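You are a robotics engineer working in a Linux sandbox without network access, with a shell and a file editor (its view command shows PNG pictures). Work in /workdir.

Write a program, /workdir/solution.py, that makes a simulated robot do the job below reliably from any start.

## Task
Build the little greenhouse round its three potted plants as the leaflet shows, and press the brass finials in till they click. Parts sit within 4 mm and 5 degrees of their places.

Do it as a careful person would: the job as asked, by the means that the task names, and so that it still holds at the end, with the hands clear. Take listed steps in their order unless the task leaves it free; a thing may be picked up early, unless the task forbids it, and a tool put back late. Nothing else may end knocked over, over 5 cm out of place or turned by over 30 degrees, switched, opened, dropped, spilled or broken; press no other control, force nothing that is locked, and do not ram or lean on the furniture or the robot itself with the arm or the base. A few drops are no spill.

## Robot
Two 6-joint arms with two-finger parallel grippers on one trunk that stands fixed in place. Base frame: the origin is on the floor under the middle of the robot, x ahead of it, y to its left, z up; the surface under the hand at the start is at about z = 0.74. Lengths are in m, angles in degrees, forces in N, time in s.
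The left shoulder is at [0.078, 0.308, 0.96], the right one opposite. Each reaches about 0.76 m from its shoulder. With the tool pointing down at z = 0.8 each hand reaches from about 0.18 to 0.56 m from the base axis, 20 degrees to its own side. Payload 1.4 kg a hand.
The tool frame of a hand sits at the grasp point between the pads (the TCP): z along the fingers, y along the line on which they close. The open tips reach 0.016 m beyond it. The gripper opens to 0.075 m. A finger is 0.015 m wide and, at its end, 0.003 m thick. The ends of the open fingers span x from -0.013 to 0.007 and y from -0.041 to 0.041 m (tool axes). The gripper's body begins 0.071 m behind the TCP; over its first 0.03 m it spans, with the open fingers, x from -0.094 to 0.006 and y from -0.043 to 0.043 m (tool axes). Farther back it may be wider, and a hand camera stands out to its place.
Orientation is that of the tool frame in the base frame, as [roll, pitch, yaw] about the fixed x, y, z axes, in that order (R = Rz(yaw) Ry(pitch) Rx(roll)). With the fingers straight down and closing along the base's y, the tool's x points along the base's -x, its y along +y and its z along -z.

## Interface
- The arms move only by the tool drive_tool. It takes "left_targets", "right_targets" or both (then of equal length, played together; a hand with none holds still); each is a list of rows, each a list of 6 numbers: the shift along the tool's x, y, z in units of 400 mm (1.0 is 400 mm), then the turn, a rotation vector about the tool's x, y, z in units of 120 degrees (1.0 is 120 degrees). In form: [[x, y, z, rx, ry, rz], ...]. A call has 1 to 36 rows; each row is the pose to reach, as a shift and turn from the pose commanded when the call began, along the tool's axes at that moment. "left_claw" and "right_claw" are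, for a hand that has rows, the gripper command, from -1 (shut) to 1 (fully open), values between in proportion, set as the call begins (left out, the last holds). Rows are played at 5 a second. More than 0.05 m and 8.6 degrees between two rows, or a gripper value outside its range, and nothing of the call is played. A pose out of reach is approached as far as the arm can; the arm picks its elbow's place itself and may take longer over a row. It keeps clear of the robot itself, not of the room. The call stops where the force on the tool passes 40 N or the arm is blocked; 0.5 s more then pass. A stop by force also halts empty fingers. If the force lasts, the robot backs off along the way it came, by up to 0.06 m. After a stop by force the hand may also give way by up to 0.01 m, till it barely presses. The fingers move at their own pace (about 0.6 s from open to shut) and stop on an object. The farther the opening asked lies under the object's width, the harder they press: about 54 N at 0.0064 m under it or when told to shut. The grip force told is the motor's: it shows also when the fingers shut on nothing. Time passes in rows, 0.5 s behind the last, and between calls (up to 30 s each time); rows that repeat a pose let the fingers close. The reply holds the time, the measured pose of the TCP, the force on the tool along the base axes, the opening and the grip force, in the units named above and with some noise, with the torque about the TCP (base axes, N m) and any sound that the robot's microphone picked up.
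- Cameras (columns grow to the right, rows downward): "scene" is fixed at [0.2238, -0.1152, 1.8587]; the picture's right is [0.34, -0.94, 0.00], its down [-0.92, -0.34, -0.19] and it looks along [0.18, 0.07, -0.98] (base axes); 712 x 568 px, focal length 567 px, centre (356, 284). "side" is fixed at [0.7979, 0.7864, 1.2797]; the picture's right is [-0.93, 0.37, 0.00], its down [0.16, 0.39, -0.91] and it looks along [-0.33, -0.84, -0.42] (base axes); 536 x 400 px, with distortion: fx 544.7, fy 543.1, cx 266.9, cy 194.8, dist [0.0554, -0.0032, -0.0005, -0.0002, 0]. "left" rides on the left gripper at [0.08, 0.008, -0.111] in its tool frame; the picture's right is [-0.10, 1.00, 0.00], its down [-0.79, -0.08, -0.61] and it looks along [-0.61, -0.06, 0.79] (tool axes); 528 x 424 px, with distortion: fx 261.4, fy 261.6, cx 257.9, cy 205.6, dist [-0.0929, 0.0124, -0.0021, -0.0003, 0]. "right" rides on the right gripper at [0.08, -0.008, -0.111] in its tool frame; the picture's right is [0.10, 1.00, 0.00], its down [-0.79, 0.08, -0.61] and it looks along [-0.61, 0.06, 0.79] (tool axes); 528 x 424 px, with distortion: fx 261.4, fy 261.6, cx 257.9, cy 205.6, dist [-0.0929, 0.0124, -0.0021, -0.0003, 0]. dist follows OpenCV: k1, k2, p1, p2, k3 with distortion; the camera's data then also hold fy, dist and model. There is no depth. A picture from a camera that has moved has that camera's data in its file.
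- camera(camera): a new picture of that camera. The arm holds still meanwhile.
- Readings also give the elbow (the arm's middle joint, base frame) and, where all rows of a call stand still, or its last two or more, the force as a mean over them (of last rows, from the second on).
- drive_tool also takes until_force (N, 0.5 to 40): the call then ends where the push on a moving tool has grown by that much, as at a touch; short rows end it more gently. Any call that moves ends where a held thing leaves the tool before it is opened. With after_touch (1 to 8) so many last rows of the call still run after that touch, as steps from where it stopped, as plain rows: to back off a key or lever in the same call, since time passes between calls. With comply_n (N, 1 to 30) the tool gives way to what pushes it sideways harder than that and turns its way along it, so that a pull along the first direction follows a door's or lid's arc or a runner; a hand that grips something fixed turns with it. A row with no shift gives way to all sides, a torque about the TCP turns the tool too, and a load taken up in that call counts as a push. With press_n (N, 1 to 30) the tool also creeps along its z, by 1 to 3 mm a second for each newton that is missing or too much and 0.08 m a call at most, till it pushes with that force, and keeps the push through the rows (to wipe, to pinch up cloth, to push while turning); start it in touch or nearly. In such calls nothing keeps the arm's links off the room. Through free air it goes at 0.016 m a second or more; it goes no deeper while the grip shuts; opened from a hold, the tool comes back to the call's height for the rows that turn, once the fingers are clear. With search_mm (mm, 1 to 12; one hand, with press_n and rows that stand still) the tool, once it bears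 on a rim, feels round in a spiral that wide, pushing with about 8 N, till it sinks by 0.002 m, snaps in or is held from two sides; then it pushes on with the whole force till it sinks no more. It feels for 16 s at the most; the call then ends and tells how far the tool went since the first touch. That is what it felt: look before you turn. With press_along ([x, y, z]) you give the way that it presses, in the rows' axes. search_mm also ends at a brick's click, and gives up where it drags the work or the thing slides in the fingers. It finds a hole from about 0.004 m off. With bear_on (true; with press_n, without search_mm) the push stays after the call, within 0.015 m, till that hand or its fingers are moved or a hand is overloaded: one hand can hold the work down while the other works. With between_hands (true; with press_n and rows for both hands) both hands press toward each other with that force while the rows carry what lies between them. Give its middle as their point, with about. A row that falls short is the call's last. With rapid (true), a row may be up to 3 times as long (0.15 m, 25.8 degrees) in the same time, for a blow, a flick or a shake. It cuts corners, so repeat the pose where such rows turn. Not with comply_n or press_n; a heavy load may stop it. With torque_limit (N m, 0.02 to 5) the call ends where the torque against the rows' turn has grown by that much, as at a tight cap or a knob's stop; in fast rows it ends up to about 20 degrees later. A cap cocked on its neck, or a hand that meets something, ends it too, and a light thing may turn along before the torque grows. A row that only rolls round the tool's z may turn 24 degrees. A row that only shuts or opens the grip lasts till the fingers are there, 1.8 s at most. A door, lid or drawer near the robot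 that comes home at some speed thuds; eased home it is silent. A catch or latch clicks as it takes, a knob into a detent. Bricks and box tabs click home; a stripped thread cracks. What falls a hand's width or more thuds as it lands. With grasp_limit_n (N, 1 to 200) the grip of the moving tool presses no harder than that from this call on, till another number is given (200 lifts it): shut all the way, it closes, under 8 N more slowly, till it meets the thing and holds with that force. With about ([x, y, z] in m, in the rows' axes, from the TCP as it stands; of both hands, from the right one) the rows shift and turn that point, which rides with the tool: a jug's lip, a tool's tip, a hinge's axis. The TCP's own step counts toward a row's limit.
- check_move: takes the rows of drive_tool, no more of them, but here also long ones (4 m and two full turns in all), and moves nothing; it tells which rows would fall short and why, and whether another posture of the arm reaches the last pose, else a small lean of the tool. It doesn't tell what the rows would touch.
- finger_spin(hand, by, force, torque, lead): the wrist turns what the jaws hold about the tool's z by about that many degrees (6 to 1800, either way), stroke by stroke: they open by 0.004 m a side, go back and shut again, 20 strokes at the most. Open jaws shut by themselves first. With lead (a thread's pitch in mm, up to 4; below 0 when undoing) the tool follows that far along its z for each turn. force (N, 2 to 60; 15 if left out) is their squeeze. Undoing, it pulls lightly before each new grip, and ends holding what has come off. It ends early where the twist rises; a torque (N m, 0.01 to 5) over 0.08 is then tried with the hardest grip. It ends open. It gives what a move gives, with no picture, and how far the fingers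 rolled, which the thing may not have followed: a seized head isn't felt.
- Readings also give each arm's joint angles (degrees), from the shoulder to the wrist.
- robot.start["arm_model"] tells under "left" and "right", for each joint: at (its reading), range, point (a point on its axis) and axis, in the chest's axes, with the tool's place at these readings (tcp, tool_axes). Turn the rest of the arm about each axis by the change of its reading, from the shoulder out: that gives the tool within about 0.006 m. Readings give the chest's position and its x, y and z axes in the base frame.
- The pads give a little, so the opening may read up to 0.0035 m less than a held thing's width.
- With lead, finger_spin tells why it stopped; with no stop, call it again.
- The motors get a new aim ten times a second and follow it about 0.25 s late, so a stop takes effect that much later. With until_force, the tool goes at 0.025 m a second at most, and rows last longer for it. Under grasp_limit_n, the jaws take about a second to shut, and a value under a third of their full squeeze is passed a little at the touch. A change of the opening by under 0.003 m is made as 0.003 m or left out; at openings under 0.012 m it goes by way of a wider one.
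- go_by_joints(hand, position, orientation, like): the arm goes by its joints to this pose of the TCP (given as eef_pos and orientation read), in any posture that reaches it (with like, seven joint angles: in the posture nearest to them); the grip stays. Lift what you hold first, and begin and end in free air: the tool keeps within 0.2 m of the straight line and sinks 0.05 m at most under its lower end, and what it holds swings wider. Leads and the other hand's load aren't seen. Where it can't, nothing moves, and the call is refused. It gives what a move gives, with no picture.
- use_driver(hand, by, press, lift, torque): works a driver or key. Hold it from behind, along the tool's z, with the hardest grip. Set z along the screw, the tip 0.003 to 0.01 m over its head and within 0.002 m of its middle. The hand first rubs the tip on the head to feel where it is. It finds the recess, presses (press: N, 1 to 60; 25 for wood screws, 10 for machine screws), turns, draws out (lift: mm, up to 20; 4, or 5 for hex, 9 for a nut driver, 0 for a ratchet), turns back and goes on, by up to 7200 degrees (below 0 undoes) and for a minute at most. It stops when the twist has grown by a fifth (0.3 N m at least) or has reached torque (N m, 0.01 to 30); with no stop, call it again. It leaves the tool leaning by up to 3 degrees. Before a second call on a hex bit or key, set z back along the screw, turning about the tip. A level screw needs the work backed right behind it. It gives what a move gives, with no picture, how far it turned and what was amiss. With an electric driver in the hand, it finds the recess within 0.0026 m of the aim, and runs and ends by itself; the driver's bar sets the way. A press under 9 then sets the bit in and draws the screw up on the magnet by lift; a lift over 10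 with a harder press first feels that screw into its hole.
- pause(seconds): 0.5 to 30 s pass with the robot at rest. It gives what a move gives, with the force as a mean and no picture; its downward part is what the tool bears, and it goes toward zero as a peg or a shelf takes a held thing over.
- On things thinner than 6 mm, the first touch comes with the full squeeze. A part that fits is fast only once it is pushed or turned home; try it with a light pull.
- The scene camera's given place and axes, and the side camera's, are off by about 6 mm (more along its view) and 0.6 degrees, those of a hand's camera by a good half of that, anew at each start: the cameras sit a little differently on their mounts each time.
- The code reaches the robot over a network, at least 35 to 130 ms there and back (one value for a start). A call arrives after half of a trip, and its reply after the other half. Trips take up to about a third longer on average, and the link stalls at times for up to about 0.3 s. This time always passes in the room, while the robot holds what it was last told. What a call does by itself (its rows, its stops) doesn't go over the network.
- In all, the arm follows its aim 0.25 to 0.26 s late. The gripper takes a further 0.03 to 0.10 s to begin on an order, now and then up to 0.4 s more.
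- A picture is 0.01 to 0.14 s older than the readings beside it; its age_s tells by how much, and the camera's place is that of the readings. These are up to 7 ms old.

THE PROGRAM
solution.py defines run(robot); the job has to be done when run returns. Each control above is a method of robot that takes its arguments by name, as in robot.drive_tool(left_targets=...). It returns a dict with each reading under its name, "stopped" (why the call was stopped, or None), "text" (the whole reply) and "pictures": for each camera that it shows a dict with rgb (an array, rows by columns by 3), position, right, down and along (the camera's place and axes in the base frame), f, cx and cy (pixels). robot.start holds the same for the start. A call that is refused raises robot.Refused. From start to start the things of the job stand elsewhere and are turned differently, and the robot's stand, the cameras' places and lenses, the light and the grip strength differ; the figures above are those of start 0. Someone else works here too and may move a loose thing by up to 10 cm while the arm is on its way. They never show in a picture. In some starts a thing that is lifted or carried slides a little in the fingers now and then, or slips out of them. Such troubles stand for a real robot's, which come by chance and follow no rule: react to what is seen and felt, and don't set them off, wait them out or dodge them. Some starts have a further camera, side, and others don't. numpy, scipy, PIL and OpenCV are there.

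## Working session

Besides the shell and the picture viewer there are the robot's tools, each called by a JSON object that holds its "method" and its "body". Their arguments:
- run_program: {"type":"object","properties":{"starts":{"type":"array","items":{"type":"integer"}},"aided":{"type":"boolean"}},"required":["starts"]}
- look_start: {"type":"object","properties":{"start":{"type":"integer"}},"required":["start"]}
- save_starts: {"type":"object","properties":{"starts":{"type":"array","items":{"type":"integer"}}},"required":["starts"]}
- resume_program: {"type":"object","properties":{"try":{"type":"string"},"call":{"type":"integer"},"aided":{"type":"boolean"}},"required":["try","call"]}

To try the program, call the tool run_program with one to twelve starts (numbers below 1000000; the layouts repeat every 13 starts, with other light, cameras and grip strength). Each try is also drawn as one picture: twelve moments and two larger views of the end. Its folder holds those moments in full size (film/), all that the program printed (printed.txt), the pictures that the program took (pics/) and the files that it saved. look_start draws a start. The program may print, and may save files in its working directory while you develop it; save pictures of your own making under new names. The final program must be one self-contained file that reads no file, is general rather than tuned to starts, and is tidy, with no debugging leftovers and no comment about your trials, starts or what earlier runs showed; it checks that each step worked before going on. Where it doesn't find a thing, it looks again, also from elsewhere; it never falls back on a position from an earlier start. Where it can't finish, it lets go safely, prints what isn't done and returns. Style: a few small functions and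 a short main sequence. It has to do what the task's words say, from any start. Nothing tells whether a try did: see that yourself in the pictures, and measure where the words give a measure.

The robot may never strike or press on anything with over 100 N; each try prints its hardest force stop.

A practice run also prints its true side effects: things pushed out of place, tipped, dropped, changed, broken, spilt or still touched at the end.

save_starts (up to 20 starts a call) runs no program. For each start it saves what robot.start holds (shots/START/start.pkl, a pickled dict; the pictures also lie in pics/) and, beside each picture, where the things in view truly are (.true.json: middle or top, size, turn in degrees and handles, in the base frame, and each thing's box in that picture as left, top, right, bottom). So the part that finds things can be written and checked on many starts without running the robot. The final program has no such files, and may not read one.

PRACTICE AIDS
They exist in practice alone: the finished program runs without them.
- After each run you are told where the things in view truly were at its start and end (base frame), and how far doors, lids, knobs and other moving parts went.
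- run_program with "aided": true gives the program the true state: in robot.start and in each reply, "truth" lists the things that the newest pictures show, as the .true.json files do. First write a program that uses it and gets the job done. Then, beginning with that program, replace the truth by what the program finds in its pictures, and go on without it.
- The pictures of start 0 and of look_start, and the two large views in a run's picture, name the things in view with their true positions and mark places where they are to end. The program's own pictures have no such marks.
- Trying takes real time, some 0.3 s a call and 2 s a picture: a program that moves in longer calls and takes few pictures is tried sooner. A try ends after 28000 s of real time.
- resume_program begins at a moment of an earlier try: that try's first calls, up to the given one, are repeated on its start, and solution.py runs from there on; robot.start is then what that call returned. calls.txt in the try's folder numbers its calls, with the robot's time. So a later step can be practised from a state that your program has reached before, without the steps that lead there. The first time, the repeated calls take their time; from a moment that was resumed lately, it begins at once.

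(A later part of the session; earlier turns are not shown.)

```bash
cd /workdir && wc -l src/*.py && cat src/h_work.py
```

```text
   128 src/a_kin.py
   328 src/b_vis.py
   220 src/c_shapes.py
   296 src/d_arm.py
   318 src/e_shop.py
   241 src/f_plan.py
   242 src/g_find.py
   532 src/h_work.py
    14 src/i_main.py
  2319 total


# ---------------------------------------------------------------- taking, passing and setting parts

HOVER = 0.007


def raised(T, height):
    return pose(height * Z) @ T


def held_grip(arm):
    return Grips(inv(arm.held.local)[None], np.array([arm.held.width]), np.zeros(1))


def attach(arm, part, grip):
    """Hang a part on the hand that has shut on it. The pads centre it and turn it square."""
    slip = twist_of(inv(arm.body.pose) @ part.pose @ grip.poses[0]) * (1, 0, 1, 0, 1, 0)
    part.put(arm.body, nudge(slip) @ inv(grip.poses[0]), doubt(1.2, 1.5))
    arm.held, part.width, part.home, part.plain = part, grip.widths[0], None, 0.0


def reach_round(shop, arm, part, grip, way, eyes):
    """Bring the open fingers round a part, looking again at each stage."""
    target = lambda distance: pose(distance * way) @ part.pose @ grip.poses[0]
    for distance in (STANDOFF, 0.012, 0.0):
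        for _ in range(2):
            if arm.room(arm.ik(target(distance))) < 0 or not arm.line(target(distance)):
                raise Trouble(f"the {part.name} is out of reach")
            if distance == 0:
                arm.settle(target(0), PADS, (0.0012, 0.0018, 0.035))
                break
            if not shop.look(eyes, part) and part.due > 25 and distance == STANDOFF and part.hangs_on(shop.mat):
                raise Trouble(f"the {part.name} no longer shows")
            if norm(arm.misses(target(distance), PADS))[0] < 0.004:
                break
    if norm(arm.misses(target(0), PADS))[0] > 0.004:
        raise Trouble(f"the fingers do not get round the {part.name}")


def shut(shop, arm, grip):
    """Shut the fingers. If what they meet is not as wide as it should be, open them again and say False."""
    width = grip.widths[0]
    arm.grip(0.0)
    if max(width - 0.004, 0.0009) < arm.opening < width + 0.003:
        return True
    arm.grip(max(grip.opening()[0], min(arm.opening + 0.01, OPEN)))
    shop.draw_off(arm)
    return False


def lift(shop, arm, start):
    """Draw the held part straight up from a tool pose. If it jams in its rack, set it back rather than drag the rack along."""
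    part, T, aside = arm.held, highest(shop, arm, start, (0.05, 0.04, 0.032)), 0 * Z
    for _ in range(3):
        arm.follow(arm.ik(pose(aside + np.linspace(0 * Z, (T - start)[:3, 3], 8)) @ start))
        miss = arm.misses(T, PADS)[0]
        if miss[2] < 0.014:
            return
        aside = aside + miss * (1, 1, 0)
    arm.line(start, 0.005, free=False)
    let_go(shop, arm)
    part.unsettle(5, 4)
    raise Trouble(f"the {part.name} is stuck")


def take(shop, part, arm, grip, way):
    """Pick a part up, unless it turns out to lie so differently that the grip has to be chosen anew."""
    opening, before = grip.opening()[0], part.pose
    starts = arm.ik(pose(np.array([[0.03], [0.015], [0]]) * unit(way + Z) + STANDOFF * way) @ part.pose @ grip.poses[0])
    gaps = np.where(arm.room(starts) > 2, shop.gaps(arm, starts, opening, shop.standing()), -1)
    shop.go(arm, starts[np.minimum(gaps, 0.015).argmax()], opening)
    if not (shop.look([arm], part) or shop.look([arm], part)):
        shop.forget(part)
        raise Trouble(f"the {part.name} is not where it was seen")
    if norm(apply(part.pose, part.kind.feet) - apply(before, part.kind.feet)).max() > 0.008:
        return
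    reach_round(shop, arm, part, grip, way, [arm])
    start = arm.body.pose
    if not shut(shop, arm, grip):
        shop.forget(part)
        raise Trouble(f"the fingers have missed the {part.name}")
    attach(arm, part, grip)
    lift(shop, arm, start)


def let_go(shop, arm):
    part, arm.held = arm.held, None
    arm.relax()
    arm.grip(min(part.width + 0.011, OPEN))
    part.put(shop.mat, inv(shop.mat.pose) @ part.pose, doubt(1.5, 2))
    shop.draw_off(arm)


def fitting_pose(shop, part, goal, depth, height):
    """The pose of a part at some height over its goal on the base, moved as the parts that take it are moved from their places."""
    mates = [p for p in shop.parts if p.home is not None and p.name not in POTS]
    feet, shifts = apply(raised(goal, height), part.kind.feet), []
    for foot, entry in zip(feet, apply(raised(goal, depth), part.kind.feet)):
        gaps = [m.shape.distance(apply(inv(m.home), entry))[0] for m in mates]
        mate = mates[np.argmin(gaps)] if min(gaps, default=1) < 0.012 else None
        shifts.append(apply(mate.local @ inv(mate.home), foot)[0] - foot if mate else 0 * foot)
    middle, shifts = feet.mean(0), np.array(shifts)
    levers = np.cross(np.eye(3), (feet - middle)[:, None]).transpose(0, 2, 1).reshape(-1, 3)
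    tilt = np.linalg.solve(levers.T @ levers + 1e-4 * np.eye(3), levers.T @ shifts.ravel())
    return shop.base.pose @ pose(middle + shifts.mean(0), rot(tilt)) @ pose(-middle) @ raised(goal, height)


def clicked(shop, part):
    return part.name == "finial" and ("snap" in shop.heard or "click" in shop.heard)


def height_left(arm, T, feet):
    return -arm.misses(T, feet)[:, 2].min()


def astray(arm, T, feet):
    return norm(arm.misses(T, feet)[:, :2]).max()


def sink(arm, T, feet, within, force, caught=0):
    """Lower the held part to a tool pose in short moves. Where it catches, bear on it with a sway, up to this force."""
    least = height_left(arm, T, feet)
    while (left := height_left(arm, T, feet)) > within and caught <= (3 if force else 1) and astray(arm, T, feet) < 0.008:
        step = min(left, 0.003 if caught else 0.008)
        if caught < 2:
            arm.follow(arm.straight(raised(T, left - step - 0.001 - 0.002 * caught), 0.004), free=False)
        else:
            arm.push(force * (caught - 1) / 2, feet, 0.3)
            arm.relax()
        caught = caught + 1 if least - height_left(arm, T, feet) < step / 3 else 0
        least = min(least, height_left(arm, T, feet))
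    return left <= within


def see_held(shop, eyes, part):
    if not (shop.look(eyes, part) or shop.look(eyes, part)):
        raise Trouble(f"the {part.name} does not show in the hand")


def rise(arm, T):
    """Take the held part straight up to the height of a tool pose."""
    arm.line(raised(arm.body.pose, max(arm.misses(T, arm.held.feet())[:, 2].max(), 0)), 0.005, free=False)


def dip_in(shop, arm, eyes, tool, depth, aside):
    """Line the held part up over an opening and dip it in. False if it meets the rim."""
    part, bite = arm.held, min(depth, 0.005)
    within = (part.kind.leeway, 0.003, 0.022)
    for _ in range(4):
        feet, T = part.feet(), arm.over(pose(aside) @ tool(depth), HOVER)
        if worst(arm.amiss(T, feet, within)[0]) < 1.3:
            break
        near = norm(arm.misses(T, feet)).max() < 0.005
        if arm.settle(T, feet, within) and near:
            break
        see_held(shop, eyes, part)
    feet, T = part.feet(), tool(depth - bite)
    for more in (0, 0.002, 0.005, 0.009):
        if height_left(arm, T, feet) > bite / 2 and (not more or astray(arm, T, feet) < 0.004):
            arm.dip(more + height_left(arm, T, feet))
    return astray(arm, T, feet) < 0.004 and sink(arm, T, feet, bite / 2, part.kind.force, 2) and astray(arm, T, feet) < 0.004


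def enter(shop, arm, eyes, tool, depth):
    """Get the held part started in its opening. Where it meets the rim, lift it and try a little aside."""
    part, bearing, spread = arm.held, shop.random.uniform(0, 360), 0.002 if arm.shunned else 0.001
    for attempt in range(5):
        aside = turn(Z, bearing + 120 * attempt) @ X * spread * (attempt > 1)
        if all(dip_in(shop, arm, eyes, tool, height, aside) for height in (depth, *part.kind.slots)):
            return True
        rise(arm, tool(depth + HOVER + 0.002))
        part.unsettle(1.5, 2)
        shop.jolt(1.5)
        see_held(shop, eyes, part)
    return False


def lower(shop, arm, eyes, tool, height):
    """Bring a part that has entered its opening down to a height, and see that it has truly got there."""
    part = arm.held
    for _ in range(3):
        sink(arm, tool(height), part.feet(), 0.0012, part.kind.force)
        arm.relax()
        part.unsettle(1.5, 2)
        shop.jolt(1.5)
        shop.look(eyes, part)
        if astray(arm, tool(height), part.feet()) > 0.004:
            return False
        if height_left(arm, tool(height), part.feet()) < 0.0025:
            return True
    return False


def guide_in(shop, arm, eyes, tool, depth, drop):
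    """Take the held part from over its opening to where it is let go. A pane may turn in the fingers once it runs in its slots."""
    slots = arm.held.kind.slots
    if not enter(shop, arm, eyes, tool, depth):
        return False
    if slots:
        arm.grip(0.0, 15)
    return all(lower(shop, arm, eyes, tool, height) for height in [0.6 * top for top in slots] + [drop])


def highest(shop, arm, T, heights):
    """The tool pose raised by the first of these heights that the arm reaches with room to spare."""
    poses = raised(T, np.array(heights)[:, None])
    q = arm.ik(poses)
    easy = (arm.room(q) > 2) & (shop.gaps(arm, q, arm.opening, shop.standing()) > 0.01)
    return poses[easy.argmax() if easy.any() else -1]


def post_watcher(shop, arm, tool, depth):
    """Bring the other hand's camera to where it adds most to the sight of the held part's feet. Gives the arms to look from."""
    part, other = arm.held, shop.other(arm)
    points = np.vstack([apply(tool(depth + h) @ part.local, part.kind.feet) for h in (0, 0.012)] + [apply(tool(depth) @ part.local, part.shape.middle)])
    ghosts = arm.bodies + [b for h in (0, depth / 2) for b in arm.ghost(tool(h))] + arm.ghost(tool(0) @ pose(-STANDOFF * Z))
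    judge = lambda ways: 3 * np.log(shop.blur(arm, tool(depth + HOVER), ways))
    return [arm] + [other] * shop.watch(other, points, ghosts, judge=judge)


def set_in_place(shop, arm, depth, goal, drop):
    """Line the held part up over its place under both cameras, lower it in and let go."""
    part = arm.held
    tool = lambda height: fitting_pose(shop, part, goal, depth, height) @ inv(part.local)
    shop.go(arm, arm.ik(highest(shop, arm, tool(depth), (0.03, 0.022, 0.015))))
    eyes, feet = post_watcher(shop, arm, tool, depth), part.feet()
    part.unsettle(2.5, 3.5)
    see_held(shop, eyes, part)
    if norm(part.feet() - feet).max() > 0.006:
        return
    if not (guide_in(shop, arm, eyes, tool, depth, drop) or clicked(shop, part)):
        rise(arm, tool(depth + 0.015))
        arm.grip(0.0)
        shop.jolt(3)
        raise Trouble(f"the {part.name} does not go in")
    let_go(shop, arm)
    part.put(shop.base, inv(shop.base.pose) @ fitting_pose(shop, part, goal, depth, 0), doubt(1.5, 1.5))
    shop.jolt(1.5)
    if not shop.look(eyes, part):
        shop.forget(part)
        raise Trouble(f"the {part.name} does not show at its place")


def set_down(shop, arm, spot):
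    """Lay the held part on a free spot of the mat."""
    part = arm.held
    shop.go(arm, arm.ik(raised(spot, 0.025) @ inv(part.local)))
    part.unsettle(2.5, 3.5)
    shop.look([arm], part)
    T, middle = spot @ inv(part.local), apply(part.local, part.shape.middle)
    arm.line(raised(T, 0.006), free=False)
    sink(arm, T, middle, 0.001, 0)
    if height_left(arm, T, middle) > 0.007:
        arm.line(raised(T, 0.03), free=False)
        raise Trouble(f"something is in the way of laying the {part.name} down")
    let_go(shop, arm)
    part.put(shop.mat, *lying(part.shape, *apply(part.local, part.shape.middle)[0, :2], (inv(shop.mat.pose) @ spot)[:3, :3]))


def meeting(shop, arm, plan, grip):
    """Joint angles at which an arm offers its part, and those from which the other comes to take it with this grip."""
    part, other = arm.held, shop.other(arm)
    meetings = plan.meetings(arm, 3000)
    takes = meetings @ part.local @ grip.poses[0]
    poses = [(arm, meetings), (arm, meetings @ pose(-0.05 * Z)), (other, takes), (other, takes @ pose(-0.05 * Z))]
    left = np.min([a.room(a.ik(T)) for a, T in poses], 0)
    costs = np.where(left > 4, 6 * norm(arm.ik(meetings) - arm.q) - np.minimum(left, 25) + 8 * arm.qualms(meetings), np.inf)
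    costs += np.maximum(np.degrees(np.max([a.ik(T)[:, 2] for a, T in poses], 0)) - 25, 0)  # the robot holds a tightly folded arm back
    if part.name in POTS:
        costs += 200 * (1 - (meetings @ part.local)[:, 2, 2])
    for i in best_few(costs, 60):
        q = np.array([a.ik(T[i]) for a, T in poses])
        gaps = shop.gaps(arm, q[:2], arm.opening, shop.standing()), shop.gaps(other, q[2:], 0.03, shop.standing())
        if np.min(gaps) > 0.025 and shop.gaps(other, q[2:], 0.03, arm.ghost(meetings[i])).min() > 0.008:
            return q[0], q[3]
    raise Trouble("the hands find no place to meet")


def hand_over(shop, arm, plan, grip):
    """Pass the held part to the other hand."""
    part, other = arm.held, shop.other(arm)
    offer, approach = meeting(shop, arm, plan, grip)
    shop.go(arm, offer)
    shop.go(other, approach, grip.opening()[0])
    part.unsettle(2.5, 3.5)
    shop.look([other, arm], part)
    reach_round(shop, other, part, grip, -other.body.pose[:3, 2], [other, arm])
    if not shut(shop, other, grip):
        raise Trouble(f"the {other.hand} hand has missed the {part.name}")
    opening, arm.held = min(part.width + 0.016, OPEN), None
    attach(other, part, grip)
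    arm.grip(opening)
    arm.line(arm.body.pose @ pose(-0.05 * Z))
    shop.park(arm)


def clamps(ridge, finial):
    """Grips on the ridge with one finger under its end and the other over the finial that stands in it, and the way out."""
    end = np.sign(apply(inv(ridge.pose), finial.middle())[0, 1])
    yaw, dip, flip = np.array(list(itertools.product(np.arange(0, 360, 7.5), (6, 13, 20), (-90, 90)))).T
    R = turn(Z, yaw) @ turn(Y, 90 + dip) @ turn(Z, flip)
    poses = pose(mm(0, 76.5 * end, 22.5), R) @ pose(np.outer(0.004 - TIP[0, 2] + dip / 10000, Z))
    ways = unit(end * Y - poses[:, :3, 2] * (1, 1, 0)) @ ridge.pose[:3, :3].T
    return Grips(poses, np.full(len(R), 0.045), np.abs(dip - 13) / 14), ways


def clinch(shop, finial):
    """Press a finial home between the fingers. A push from above alone would tip the ridge, whose end overhangs."""
    ridge = next(p for p in shop.parts if p.name == "ridge")
    grips, ways = clamps(ridge, finial)
    passage = [ways * distance for distance in (0, 0.012, STANDOFF, 0.05)]
    costs = np.array([ease_along(arm, ridge.pose @ grips.poses, passage, grips.opening(), shop.standing(), np.zeros(len(grips)))
                      for arm in shop.arms]) + grips.costs
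    if not np.isfinite(costs.min()):
        raise Trouble("neither hand can press the finial")
    side, i = np.unravel_index(costs.argmin(), costs.shape)
    arm, grip, way = shop.arms[side], grips[i], ways[i]
    shop.go(arm, arm.ik(pose(0.05 * way) @ ridge.pose @ grip.poses[0]), grip.opening()[0])
    shop.look([arm], ridge)
    try:
        reach_round(shop, arm, ridge, grip, way, [arm])
        for force in (30, 200):
            if not clicked(shop, finial):
                arm.grip(0.0, force)
        arm.relax()
        arm.grip(grip.opening()[0])
    finally:
        arm.line(pose(0.05 * way) @ ridge.pose @ grip.poses[0], 0.007)
    shop.jolt(1.5)
    if not clicked(shop, finial):
        if not shop.look([arm], finial):
            shop.forget(finial)
        raise Trouble("the finial has not clicked")


# ---------------------------------------------------------------- sliding the mat, so that the arms reach the far side of the kit

# A rack by which the mat is drawn, the point about which it then swings, and how near the rack may come to the robot.
HANDLE, PIVOT, NEAREST = mm(-105, 200, 2.5), mm(-35, -515, 0), 0.32


def gather(shop):
    """Lift onto the mat one of the parts that lie beside it, where it would sweep them off the table. True if there is none."""
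    if arm := shop.holder():
        return set_down(shop, arm, Plan(shop, arm.held, np.eye(4), 0).refuge(arm))
    take_stock(shop)
    for part in shop.parts:
        if part.parent is shop.mat and margin(apply(part.local, part.shape.middle))[0] < 0.01:
            return pick(shop, *Plan(shop, part, np.eye(4), 0).easiest_grip())
    return True


def handle_grip(shop, arm, goal):
    """The tool pose on the mat with which the fingers straddle the handle best, both here and with the mat at the goal."""
    yaw, lean = np.array(list(itertools.product((90, -90), (0, -12, 12)))).T
    poses = pose(HANDLE, turn(Z, yaw) @ turn(Y, 180 + lean)) @ pose(-TIP[0])
    costs = ease_along(arm, shop.mat.pose @ poses, [0.002 * Z, 0.03 * Z, 0.06 * Z], 0.036, shop.standing(), np.zeros(len(poses)))
    costs += ease_along(arm, goal @ poses, [0 * Z, 0.06 * Z], 0.036, [], np.zeros(len(poses))) + np.abs(lean) / 24
    if not np.isfinite(costs.min()):
        raise Trouble("the mat can't be taken by its rack")
    return poses[costs.argmin()]


def drag(arm, goal):
    """Bring a hand that draws a load to a pose in short strokes, leaning into them more till the load yields."""
    start, force = arm.body.pose, 6
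    way = arm.misses(goal, TIP)[0] * (1, 1, 0)
    gone = lambda: -arm.misses(start, TIP)[0] @ unit(way)
    while (before := gone()) < norm(way) - 0.003 and force < 27:
        stroke = min(0.012, norm(way) - before)
        T = start @ nudge(twist_of(inv(start) @ goal) * (before + stroke) / norm(way))
        arm.line(T, 0.004, False, arm.torques(force * unit(way), TIP))
        force += 2 * (gone() - before < stroke / 2) - (gone() - before > stroke + 0.003)


def lies_at(shop, goal):
    return norm(apply(goal, HANDLE) - apply(shop.mat.pose, HANDLE))[0] < 0.012


def slide(shop, goal):
    """Have one go at sliding the mat to a pose. True if it is seen to lie there already."""
    take_stock(shop)
    if lies_at(shop, goal):
        return True
    arm = shop.arms[0]
    grip = handle_grip(shop, arm, goal)
    T = shop.mat.pose @ grip
    shop.go(arm, arm.ik(raised(T, 0.06)), 0.036)
    try:
        for height in (0.025, 0.012, 0):
            shop.look([arm])
            arm.line(raised(T, height))
            arm.settle(raised(T, height), PADS, (0.002, 0.002 if height else 0.0012, 0.035))
        arm.grip(0.0)
        if not 0.015 < arm.opening < 0.022:
            raise Trouble("the fingers have missed the rack")
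        held = inv(arm.body.pose) @ shop.mat.pose
        try:
            drag(arm, goal @ grip)
            arm.relax()
        finally:
            (x, y, _), (ahead, aside, _) = apply(arm.body.pose @ held, HANDLE)[0], (arm.body.pose @ held)[:3, 0]
            shop.mat.put(None, pose((x, y, MAT_TOP), turn(Z, np.degrees(np.arctan2(aside, ahead)))) @ pose(-HANDLE * (1, 1, 0)))
    finally:
        arm.grip(0.036)
        arm.line(raised(arm.body.pose, 0.06))
    return False


def stands(shop):
    """The mat's pose as it lay at first, and drawn near."""
    home = pose(-0.003 * X) @ shop.room.pose
    swing = np.degrees(max(apply(home, HANDLE)[0, 0] - NEAREST, 0) / (HANDLE - PIVOT)[1])
    return home, home @ pose(PIVOT, turn(Z, swing)) @ pose(-PIVOT)


def move_mat(shop, goal):
    return lies_at(shop, goal) or (persist(shop, lambda: gather(shop), 24) and persist(shop, lambda: slide(shop, goal), 5))


# ---------------------------------------------------------------- the steps of the leaflet

def persist(shop, work, tries):
    """Repeat some work, whatever goes wrong in it, till it says that it is done."""
    for arm in shop.arms:
        arm.shunned.clear()
    for _ in range(tries):
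        try:
            if work():
                return True
        except (Trouble, ValueError, IndexError) as trouble:
            print(f"A setback: {trouble}.")
            for arm in shop.arms:
                arm.shunned.append(arm.body.pose)
    return False


def pick(shop, cost, part, *first):
    if shop.holder():
        raise Trouble("a hand is not free")
    if not np.isfinite(cost):
        shop.forget(part)
        raise Trouble(f"no grip on the {part.name} will do")
    take(shop, part, *first)


class Step:
    """A step of the leaflet: a part of some name is to go to a place on the base."""

    def __init__(self, shop, name, place, depth):
        self.shop, self.name, self.place, self.depth = shop, name, place, depth / 1000
        self.searches = self.slides = 0

    def plan(self, part):
        return Plan(self.shop, part, self.place, self.depth)

    def best_pick(self):
        return min((self.plan(part).first_grip() for part in spare(self.shop, self.name)), key=lambda first: first[0])

    def best_stand(self):
        """Where the mat should lie: near for the posts and panes, and later where it is unless the step gets much easier."""
        mat, (home, near) = self.shop.mat, stands(self.shop)
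        if self.name in POTS or self.name in ("post", "wide", "narrow"):
            return mat.local if self.name in POTS else near
        here, there, cost = mat.local, home if lies_at(self.shop, near) else near, self.best_pick()[0]
        if cost < SLIDING:
            return here
        mat.local = there
        try:
            return there if self.best_pick()[0] + SLIDING < cost else here
        finally:
            mat.local = here

    def fetch(self):
        shop = self.shop
        take_stock(shop, self.name)
        if not spare(shop, self.name):
            self.searches += 1
            raise (Trouble if self.searches < 3 else GivingUp)(f"no {self.name} is in sight")
        if self.sitting():
            return
        if self.slides < 2 and not lies_at(shop, stand := self.best_stand()):
            self.slides += 1
            move_mat(shop, stand)
        pick(shop, *self.best_pick())

    def carry_on(self, arm):
        """Take the held part one stage nearer to its place."""
        plan = self.plan(arm.held)
        _, what, how = plan.onward(arm, held_grip(arm))[0]
        if what == "place":
            set_in_place(self.shop, arm, self.depth, *how)
        elif what == "pass":
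            hand_over(self.shop, arm, plan, how)
        elif what or not arm.held.kind.slots:
            set_down(self.shop, arm, how if what else plan.refuge(arm))
        else:
            raise Trouble(f"no way on is found for the {self.name} pane")

    def sitting(self):
        """The part that has been seen to sit at the place, if there is one, and which way round it does."""
        for part, goal in itertools.product(spare(self.shop, self.name), self.place @ KINDS[self.name].turns):
            off = norm(apply(part.local, part.shape.corners) - apply(goal, part.shape.corners)).max()
            if part.parent is self.shop.base and off < (0.008 if self.name == "finial" else 0.0036):
                return part, goal

    def advance(self):
        """Do the next thing that is called for. True once the part is built in."""
        if arm := self.shop.holder():
            self.carry_on(arm) if arm.held.name == self.name else gather(self.shop)
        elif not self.sitting():
            self.fetch()
        if not self.sitting():
            return False
        part, goal = self.sitting()
        if self.name == "finial" and not clicked(self.shop, part):
            clinch(self.shop, part)
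        part.home = goal
        return True

    def do(self):
        self.shop.berths[len(RACKED):], self.shop.heard = [(self.name, self.shop.base, self.place)], ""
        if not persist(self.shop, self.advance, 24):
            raise GivingUp(f"the {self.name} can't be built in")


def stand_down(shop):
    """Lay down whatever is still held, put the mat back, and take the hands away."""
    if persist(shop, lambda: not shop.holder() or gather(shop), 5) and not move_mat(shop, stands(shop)[0]):
        print("The mat is not back at its place.")
    persist(shop, lambda: shop.clear_away() or True, 4)
```

```bash
cd /workdir && cat src/i_main.py src/d_arm.py
```

```text
def run(robot):
    shop, left = Shop(robot), list(STEPS)
    try:
        survey(shop)
        while left:
            Step(shop, *left[0]).do()
            left.pop(0)
    except (Trouble, GivingUp) as reason:
        print(f"Stopped: {reason}.")
    finally:
        stand_down(shop)
        print(f"Not built in: {', '.join(step[0] for step in left)}." if left else "The greenhouse is built.")


# ---------------------------------------------------------------- an arm: where it truly is, and moving it against its friction

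class Errors:
    """A Kalman filter for how an arm differs from its readings: where it stands, and several terms for each joint."""

    # Degrees for: offset, play, a remainder that holds only nearby, sag, and waves along the joint's range.
    SPREAD = np.radians([2.0, 0.07, 0.25, 0.5, 0.4, 0.4, 0.15, 0.15])
    PLAY, NEARBY = 1, 2

    def __init__(self, hand):
        self.hand = hand
        self.mean = np.zeros(6 + 6 * len(self.SPREAD))
        self.joints = self.mean[6:].reshape(6, -1)
        self.joints[:, self.PLAY] = np.radians(-0.14)
        self.cov = np.diag(np.r_[mm(8, 8, 3), np.radians([0.1, 0.1, 0.6]), np.tile(self.SPREAD, 6)] ** 2)

    @property
    def stand(self):
        return nudge(self.mean[:6])

    def terms(self, q, strain=0.0):
        one = np.ones_like(q)
        lever = jacobian(self.hand, q)[..., 2, :] / 0.5
        return np.stack([one, one * strain, one, lever, np.sin(q), np.cos(q), np.sin(3 * q), np.cos(3 * q)], -1)

    def offset(self, q, strain=0.0):
        return (self.terms(q, strain) * self.joints).sum(-1)

    def travel(self, change):
        """The nearby remainder fades as the joints move on."""
        keep = np.exp(-norm(change) / np.radians(40)) * 0.99
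        nearby = np.arange(6 + self.NEARBY, len(self.mean), len(self.SPREAD))
        self.mean[nearby] *= keep
        self.cov[nearby] *= keep
        self.cov[:, nearby] *= keep
        self.cov[nearby, nearby] += (1 - keep ** 2) * self.SPREAD[self.NEARBY] ** 2

    def slopes(self, q, strain):
        """The tool's shift and turn, in its own axes, for each unknown."""
        T = fk(self.hand, q)
        stand = np.block([[np.eye(3), np.cross(np.eye(3), T[:3, 3]).T], [np.zeros((3, 3)), np.eye(3)]])
        joints = (jacobian(self.hand, q)[..., None] * self.terms(q, strain)).reshape(6, -1)
        return np.kron(np.eye(2), T[:3, :3].T) @ np.c_[stand, joints]

    def learn(self, slopes, before, after, twist):
        gain = self.cov @ slopes.T @ np.linalg.inv(before)
        self.mean += gain @ twist
        self.cov -= gain @ (before - after) @ gain.T


def worst(miss):
    """The largest of the misses sideways, in height and in turn."""
    return max(norm(miss[:-1, :2].ravel()), norm(miss[:-1, 2]), norm(miss[-1]))


class Arm:
    """Joint angles here are those of the links, as well as they are known; aims are what the motors are told."""

    STIFFNESS = np.array([80, 80, 80, 10, 10, 10.0])

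    def __init__(self, shop, hand):
        self.shop, self.hand, self.errors = shop, hand, Errors(hand)
        self.body, *self.fingers = hand_bodies()
        self.links = {k: Body("link", shape) for k, shape in LINKS.items()}
        self.bodies = [self.body] + self.fingers + list(self.links.values())
        self.eye = Body("eye", None, self.body, MOUNTS[hand])
        self.lag = np.radians([[0.5, 1.4, 1.1, 1.0, 0.75, 0.7]] * 2)
        self.strain = np.zeros(6)
        self.held = self.reading = self.aim = None
        self.shunned = []

    def read(self, reply):
        q = np.radians(np.delete(reply[self.hand + "_joint angles"], 2) - JOINT_ZERO) * JOINT_SIGNS[self.hand]
        J = jacobian(self.hand, q)[:3]
        q = q + J.T @ np.linalg.solve(J @ J.T + 0.012 * np.eye(3), reply[self.hand + "_eef_pos"] - fk(self.hand, q)[:3, 3])
        if self.reading is None:
            self.reading = self.aim = q
        self.errors.travel(q - self.reading)
        self.strain = np.clip(self.strain + (q - self.reading) / np.radians(0.13), -1, 1)
        self.reading, self.opening = q, reply[self.hand + "_opening"]
        self.force = np.array(reply[self.hand + "_force"])
        self.update()

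    def update(self):
        self.q = self.reading + self.errors.offset(self.reading, self.strain)
        self.show(self.q)

    def show(self, q):
        """Put the arm's bodies at these joint angles."""
        frames = self.frames(q)
        self.body.put(None, frames[-1])
        for k, link in self.links.items():
            link.put(None, frames[k])
        for s, finger in zip(BOTH, self.fingers):
            finger.put(self.body, pose(s * self.opening / 2 * Y))

    def frames(self, q):
        stand = self.errors.stand
        return [stand @ T for T in chain(self.hand, q)]

    def ik(self, T):
        return ik(self.hand, inv(self.errors.stand) @ T)

    def room(self, q):
        return np.minimum(room(q - self.errors.joints[:, 0]), np.degrees(q[..., 2] - LOW[2]) + 2)

    def balls(self, q, opening):
        """Balls that fill the hand and the links, and how far the hand keeps from its own arm and from where the robot
        would stop it for the sake of its trunk."""
        frames = self.frames(q)
        hand = hand_balls(frames[-1], opening)
        links = np.concatenate([carried(frames[k], balls) for k, balls in LINK_BALLS.items()], -2)
        own = (norm(links[..., :3] - hand[..., -1:, :3]) - links[..., 3] - hand[..., -1:, 3]).min(-1)
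        close = frames[-1][..., 0, 3] < 0.38
        if close.any():
            as_read = hand_balls(fk(self.hand, self.motors(q[close])), np.broadcast_to(opening, close.shape)[close])
            own[close] = np.minimum(own[close], clearance(as_read, [self.shop.trunk], 0.05) - 0.014)
        return np.concatenate([hand, links[..., 1:, :]], -2), own

    def qualms(self, T):
        """A cost for tool poses near those at which something has gone wrong."""
        return sum(1.5 * np.exp(-(norm(T[:, :3, 3] - bad[:3, 3]) / 0.06) ** 2 - norm(rotvec(inv(bad) @ T) / 0.5) ** 2) for bad in self.shunned)

    def hop(self, aim):
        """Give the motors an aim close by. Going by joints stirs the other joints less than a row does. False if refused."""
        T = fk(self.hand, aim)
        angles = Rotation.from_matrix(T[:3, :3]).as_euler("xyz", degrees=True)
        like = np.insert(np.degrees(aim) * JOINT_SIGNS[self.hand] + JOINT_ZERO, 2, 0)
        try:
            self.shop.call("go_by_joints", hand=self.hand, position=T[:3, 3].tolist(), orientation=angles.tolist(), like=like.tolist())
        except Trouble:
            return False
        self.aim = aim
        self.shop.check_holds()
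        return True

    def sync(self):
        """Make the aim known by sending the arm to where it is."""
        self.hop(self.reading)

    def play(self, aims, opening=None, **options):
        """Send the motors through these aims, a row each. False if the robot stopped on the way."""
        rows, last = [], self.aim
        for aim in np.clip(aims, LOW, HIGH):
            T = fk(self.hand, np.linspace(last, aim, 5))
            steps = 4 * twist_of(inv(T[:-1]) @ T[1:])
            count = int(max(norm(steps[:, :3]).max() / 0.046, norm(steps[:, 3:]).max() / np.radians(7.9))) + 1
            rows += list(np.linspace(last, aim, count + 1)[1:])
            last = aim
        if opening is not None:
            options[self.hand + "_claw"] = float(np.clip(2 * opening / OPEN - 1, -1, 1))
        for some in np.array_split(np.array(rows), (len(rows) + 35) // 36):
            twists = twist_of(inv(fk(self.hand, self.aim)) @ fk(self.hand, some)) / np.repeat([0.4, np.radians(120)], 3)
            stopped = self.shop.call("drive_tool", **{self.hand + "_targets": twists.tolist()}, **options)["stopped"]
            self.aim = self.reading if stopped else some[-1]
            if stopped:
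                self.sync()
            self.shop.check_holds()
            if stopped:
                return False
        return True

    def motors(self, q):
        return q - self.errors.offset(q - self.errors.joints[:, 0])

    def slack(self):
        return self.aim - self.motors(self.q)

    def lead(self, lean):
        """How far the aims must be ahead for the joints to move up (lean 1), move down (-1), or rest with the least strain (0)."""
        return (self.lag[0] * (lean + 1) + self.lag[1] * (lean - 1)) / 2

    def aims_for(self, path):
        """Aims that lead each joint by its lag in the way it is going."""
        lean, leans = np.zeros(6), []
        for step in np.diff(np.vstack([self.q, path]), axis=0):
            lean = np.clip(lean + step / np.radians(0.03), -1, 1)
            leans.append(lean)
        return self.motors(path) + self.lead(np.array(leans)), lean

    def follow(self, path, opening=None, free=True, torques=0.0):
        """Go along joint angles. In free air, learn from the end of the move how far each joint lags."""
        aims, lean = self.aims_for(np.vstack([path, path[-1]]))
        done = self.play(aims + torques / self.STIFFNESS, opening)
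        if done and free:
            for lag, s in zip(self.lag, (1, -1)):
                lag += 0.6 * (lean == s) * np.clip(s * self.slack() - lag, -0.01, 0.01)
            self.lag = np.clip(self.lag, np.radians(0.1), np.radians(3.5))
        return done

    def travel(self, corners, opening=None):
        """Make a long move. The robot may fall a little short of its rows on the way, so the aim is made known anew."""
        path = self.paced(corners)
        for some in np.array_split(path, (len(path) + 31) // 32):
            done = self.follow(some, opening) and np.abs(self.q - some[-1]).max() < np.radians(12)
            self.sync()
            if not done:
                break
        return done

    def paced(self, corners, pace=0.04):
        """Rows along straight joint moves through the corners, slower at each of them."""
        rows = []
        for start, end in zip(corners, corners[1:]):
            T = fk(self.hand, np.linspace(start, end, 12))
            steps = twist_of(inv(T[:-1]) @ T[1:])
            way = max(norm(steps[:, :3]).sum(), 0.32 * norm(steps[:, 3:]).sum(), 0.25 * np.abs(end - start).max(), 1e-6)
            done = 0.0
            while done < way:
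                done += min(pace, 0.012 + 0.8 * done, 0.008 + 0.5 * (way - done))
                rows.append(start + min(done / way, 1) * (end - start))
        return np.array(rows)

    def straight(self, T, pace):
        """Joint angles along a straight move of the tool."""
        start = self.body.pose
        twist = twist_of(inv(start) @ T)
        count = int(max(norm(twist[:3]), 0.3 * norm(twist[3:])) / pace) + 1
        return self.ik(start @ nudge(np.linspace(0, 1, count + 1)[1:, None] * twist))

    def line(self, T, pace=0.01, free=True, torques=0.0):
        path = self.straight(T, pace)
        if np.abs(np.diff(np.vstack([self.q, path]), axis=0)).max() > np.radians(30):
            raise Trouble(f"the {self.hand} arm can't go straight there")
        return self.follow(path, None, free, torques)

    def grip(self, opening, force=200):
        return self.play([self.aim] * (2 if force > 60 else 6), opening, grasp_limit_n=force)

    def relax(self):
        """Ease the joints till their friction alone holds them, so that nothing springs when the fingers let go."""
        eased = self.motors(self.q) + np.clip(self.slack(), 0.7 * self.lead(-1), 0.7 * self.lead(1))
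        if np.abs(eased - self.aim).max() > np.radians(0.2) and not self.hop(eased):
            self.play([eased])

    def ghost(self, T):
        """Bodies that stand for the arm with its tool at another pose."""
        self.show(self.ik(T))
        bodies = [Body(b.name, b.shape, None, b.pose) for b in self.bodies]
        self.show(self.q)
        return bodies

    def misses(self, T, points):
        """How far points of the tool frame have to go yet for the tool to be at a pose."""
        return apply(T, points) - apply(self.body.pose, points)

    def over(self, T, height):
        """The tool pose from which the shoulder alone lowers the tool to a pose."""
        q = self.ik(T)
        return self.frames(q + height / jacobian(self.hand, q)[2, 1] * np.eye(6)[1])[-1]

    def dip(self, depth):
        """Lower the tool by the shoulder alone: the other joints stay stuck, so the tool keeps its line."""
        steps = np.linspace(0, depth, int(abs(depth) / 0.003) + 2)[1:, None]
        return self.follow(self.q - steps / jacobian(self.hand, self.q)[2, 1] * np.eye(6)[1], free=False)

    def amiss(self, T, points, within):
        """How far the tool is off a pose, and how each joint changes that, in units of what is allowed sideways, in height
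        and in turn. Sideways counts what a dip would leave."""
        here, J = self.body.pose, jacobian(self.hand, self.q)
        moves = J[:3].T + np.cross(J[3:].T, (apply(here, points) - here[:3, 3])[:, None])
        down = moves[:, 1].mean(0)
        W = (np.eye(3) - np.outer(Z, down * (1, 1, 0) / down[2])) / np.array([within[0], within[0], within[1]]) / np.sqrt(len(points))
        return (np.vstack([self.misses(T, points) @ W, rotvec(T @ inv(here)) / within[2]]),
                np.concatenate([(moves @ W).transpose(0, 2, 1), J[None, 3:] / within[2]]))

    def settle(self, T, points, within, tries=14):
        """Bring the tool to a pose. Every joint that is moved sticks and slips a little, so each try moves only those
        that are needed."""
        for _ in range(tries):
            miss, A = self.amiss(T, points, within)
            if worst(miss) < 1:
                return True
            scatter = np.radians([0.06, 0.15, 0.1, 0.12, 0.16, 0.22] + np.array([0, 0.12, 0.3, 0.12, 0, 0]) / np.cos(min(self.q[2] - 0.24, 0)))
            options = []
            for used in itertools.product((0, 1), repeat=6):
                B = (A * used).reshape(-1, 6)
                step = np.linalg.solve(B.T @ B + 100 * np.eye(6), B.T @ miss.ravel())
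                left = miss - A @ step
                options.append((np.sum(left ** 2) + np.sum((B * scatter) ** 2) + 1e3 * max(worst(left) - 0.8, 0), list(step)))
            if not self.follow(self.q + np.array(min(options)[1])[None]):
                break
        return False

    def torques(self, forces, points):
        """What the joints bear when points of the tool frame exert these forces."""
        lever = apply(self.body.pose, points).mean(0) - self.body.pose[:3, 3]
        return np.concatenate([forces, np.cross(lever, forces)], -1) @ jacobian(self.hand, self.q)

    def push(self, force, points, sway=0.0):
        """Bear down on points of the tool frame by the give of the joints, swaying once round by a share of the force."""
        ring = turn(Z, np.arange(0, 450, 45)) @ X * sway * force
        torques = self.torques(np.vstack([np.outer([0.3, 0.6, 1], -force * Z), ring[:len(ring) * bool(sway)] - force * Z, -force * Z]), points)
        return self.play(self.motors(self.q) + torques / self.STIFFNESS + self.lead(np.clip(torques / 0.15, -1, 1)))
```

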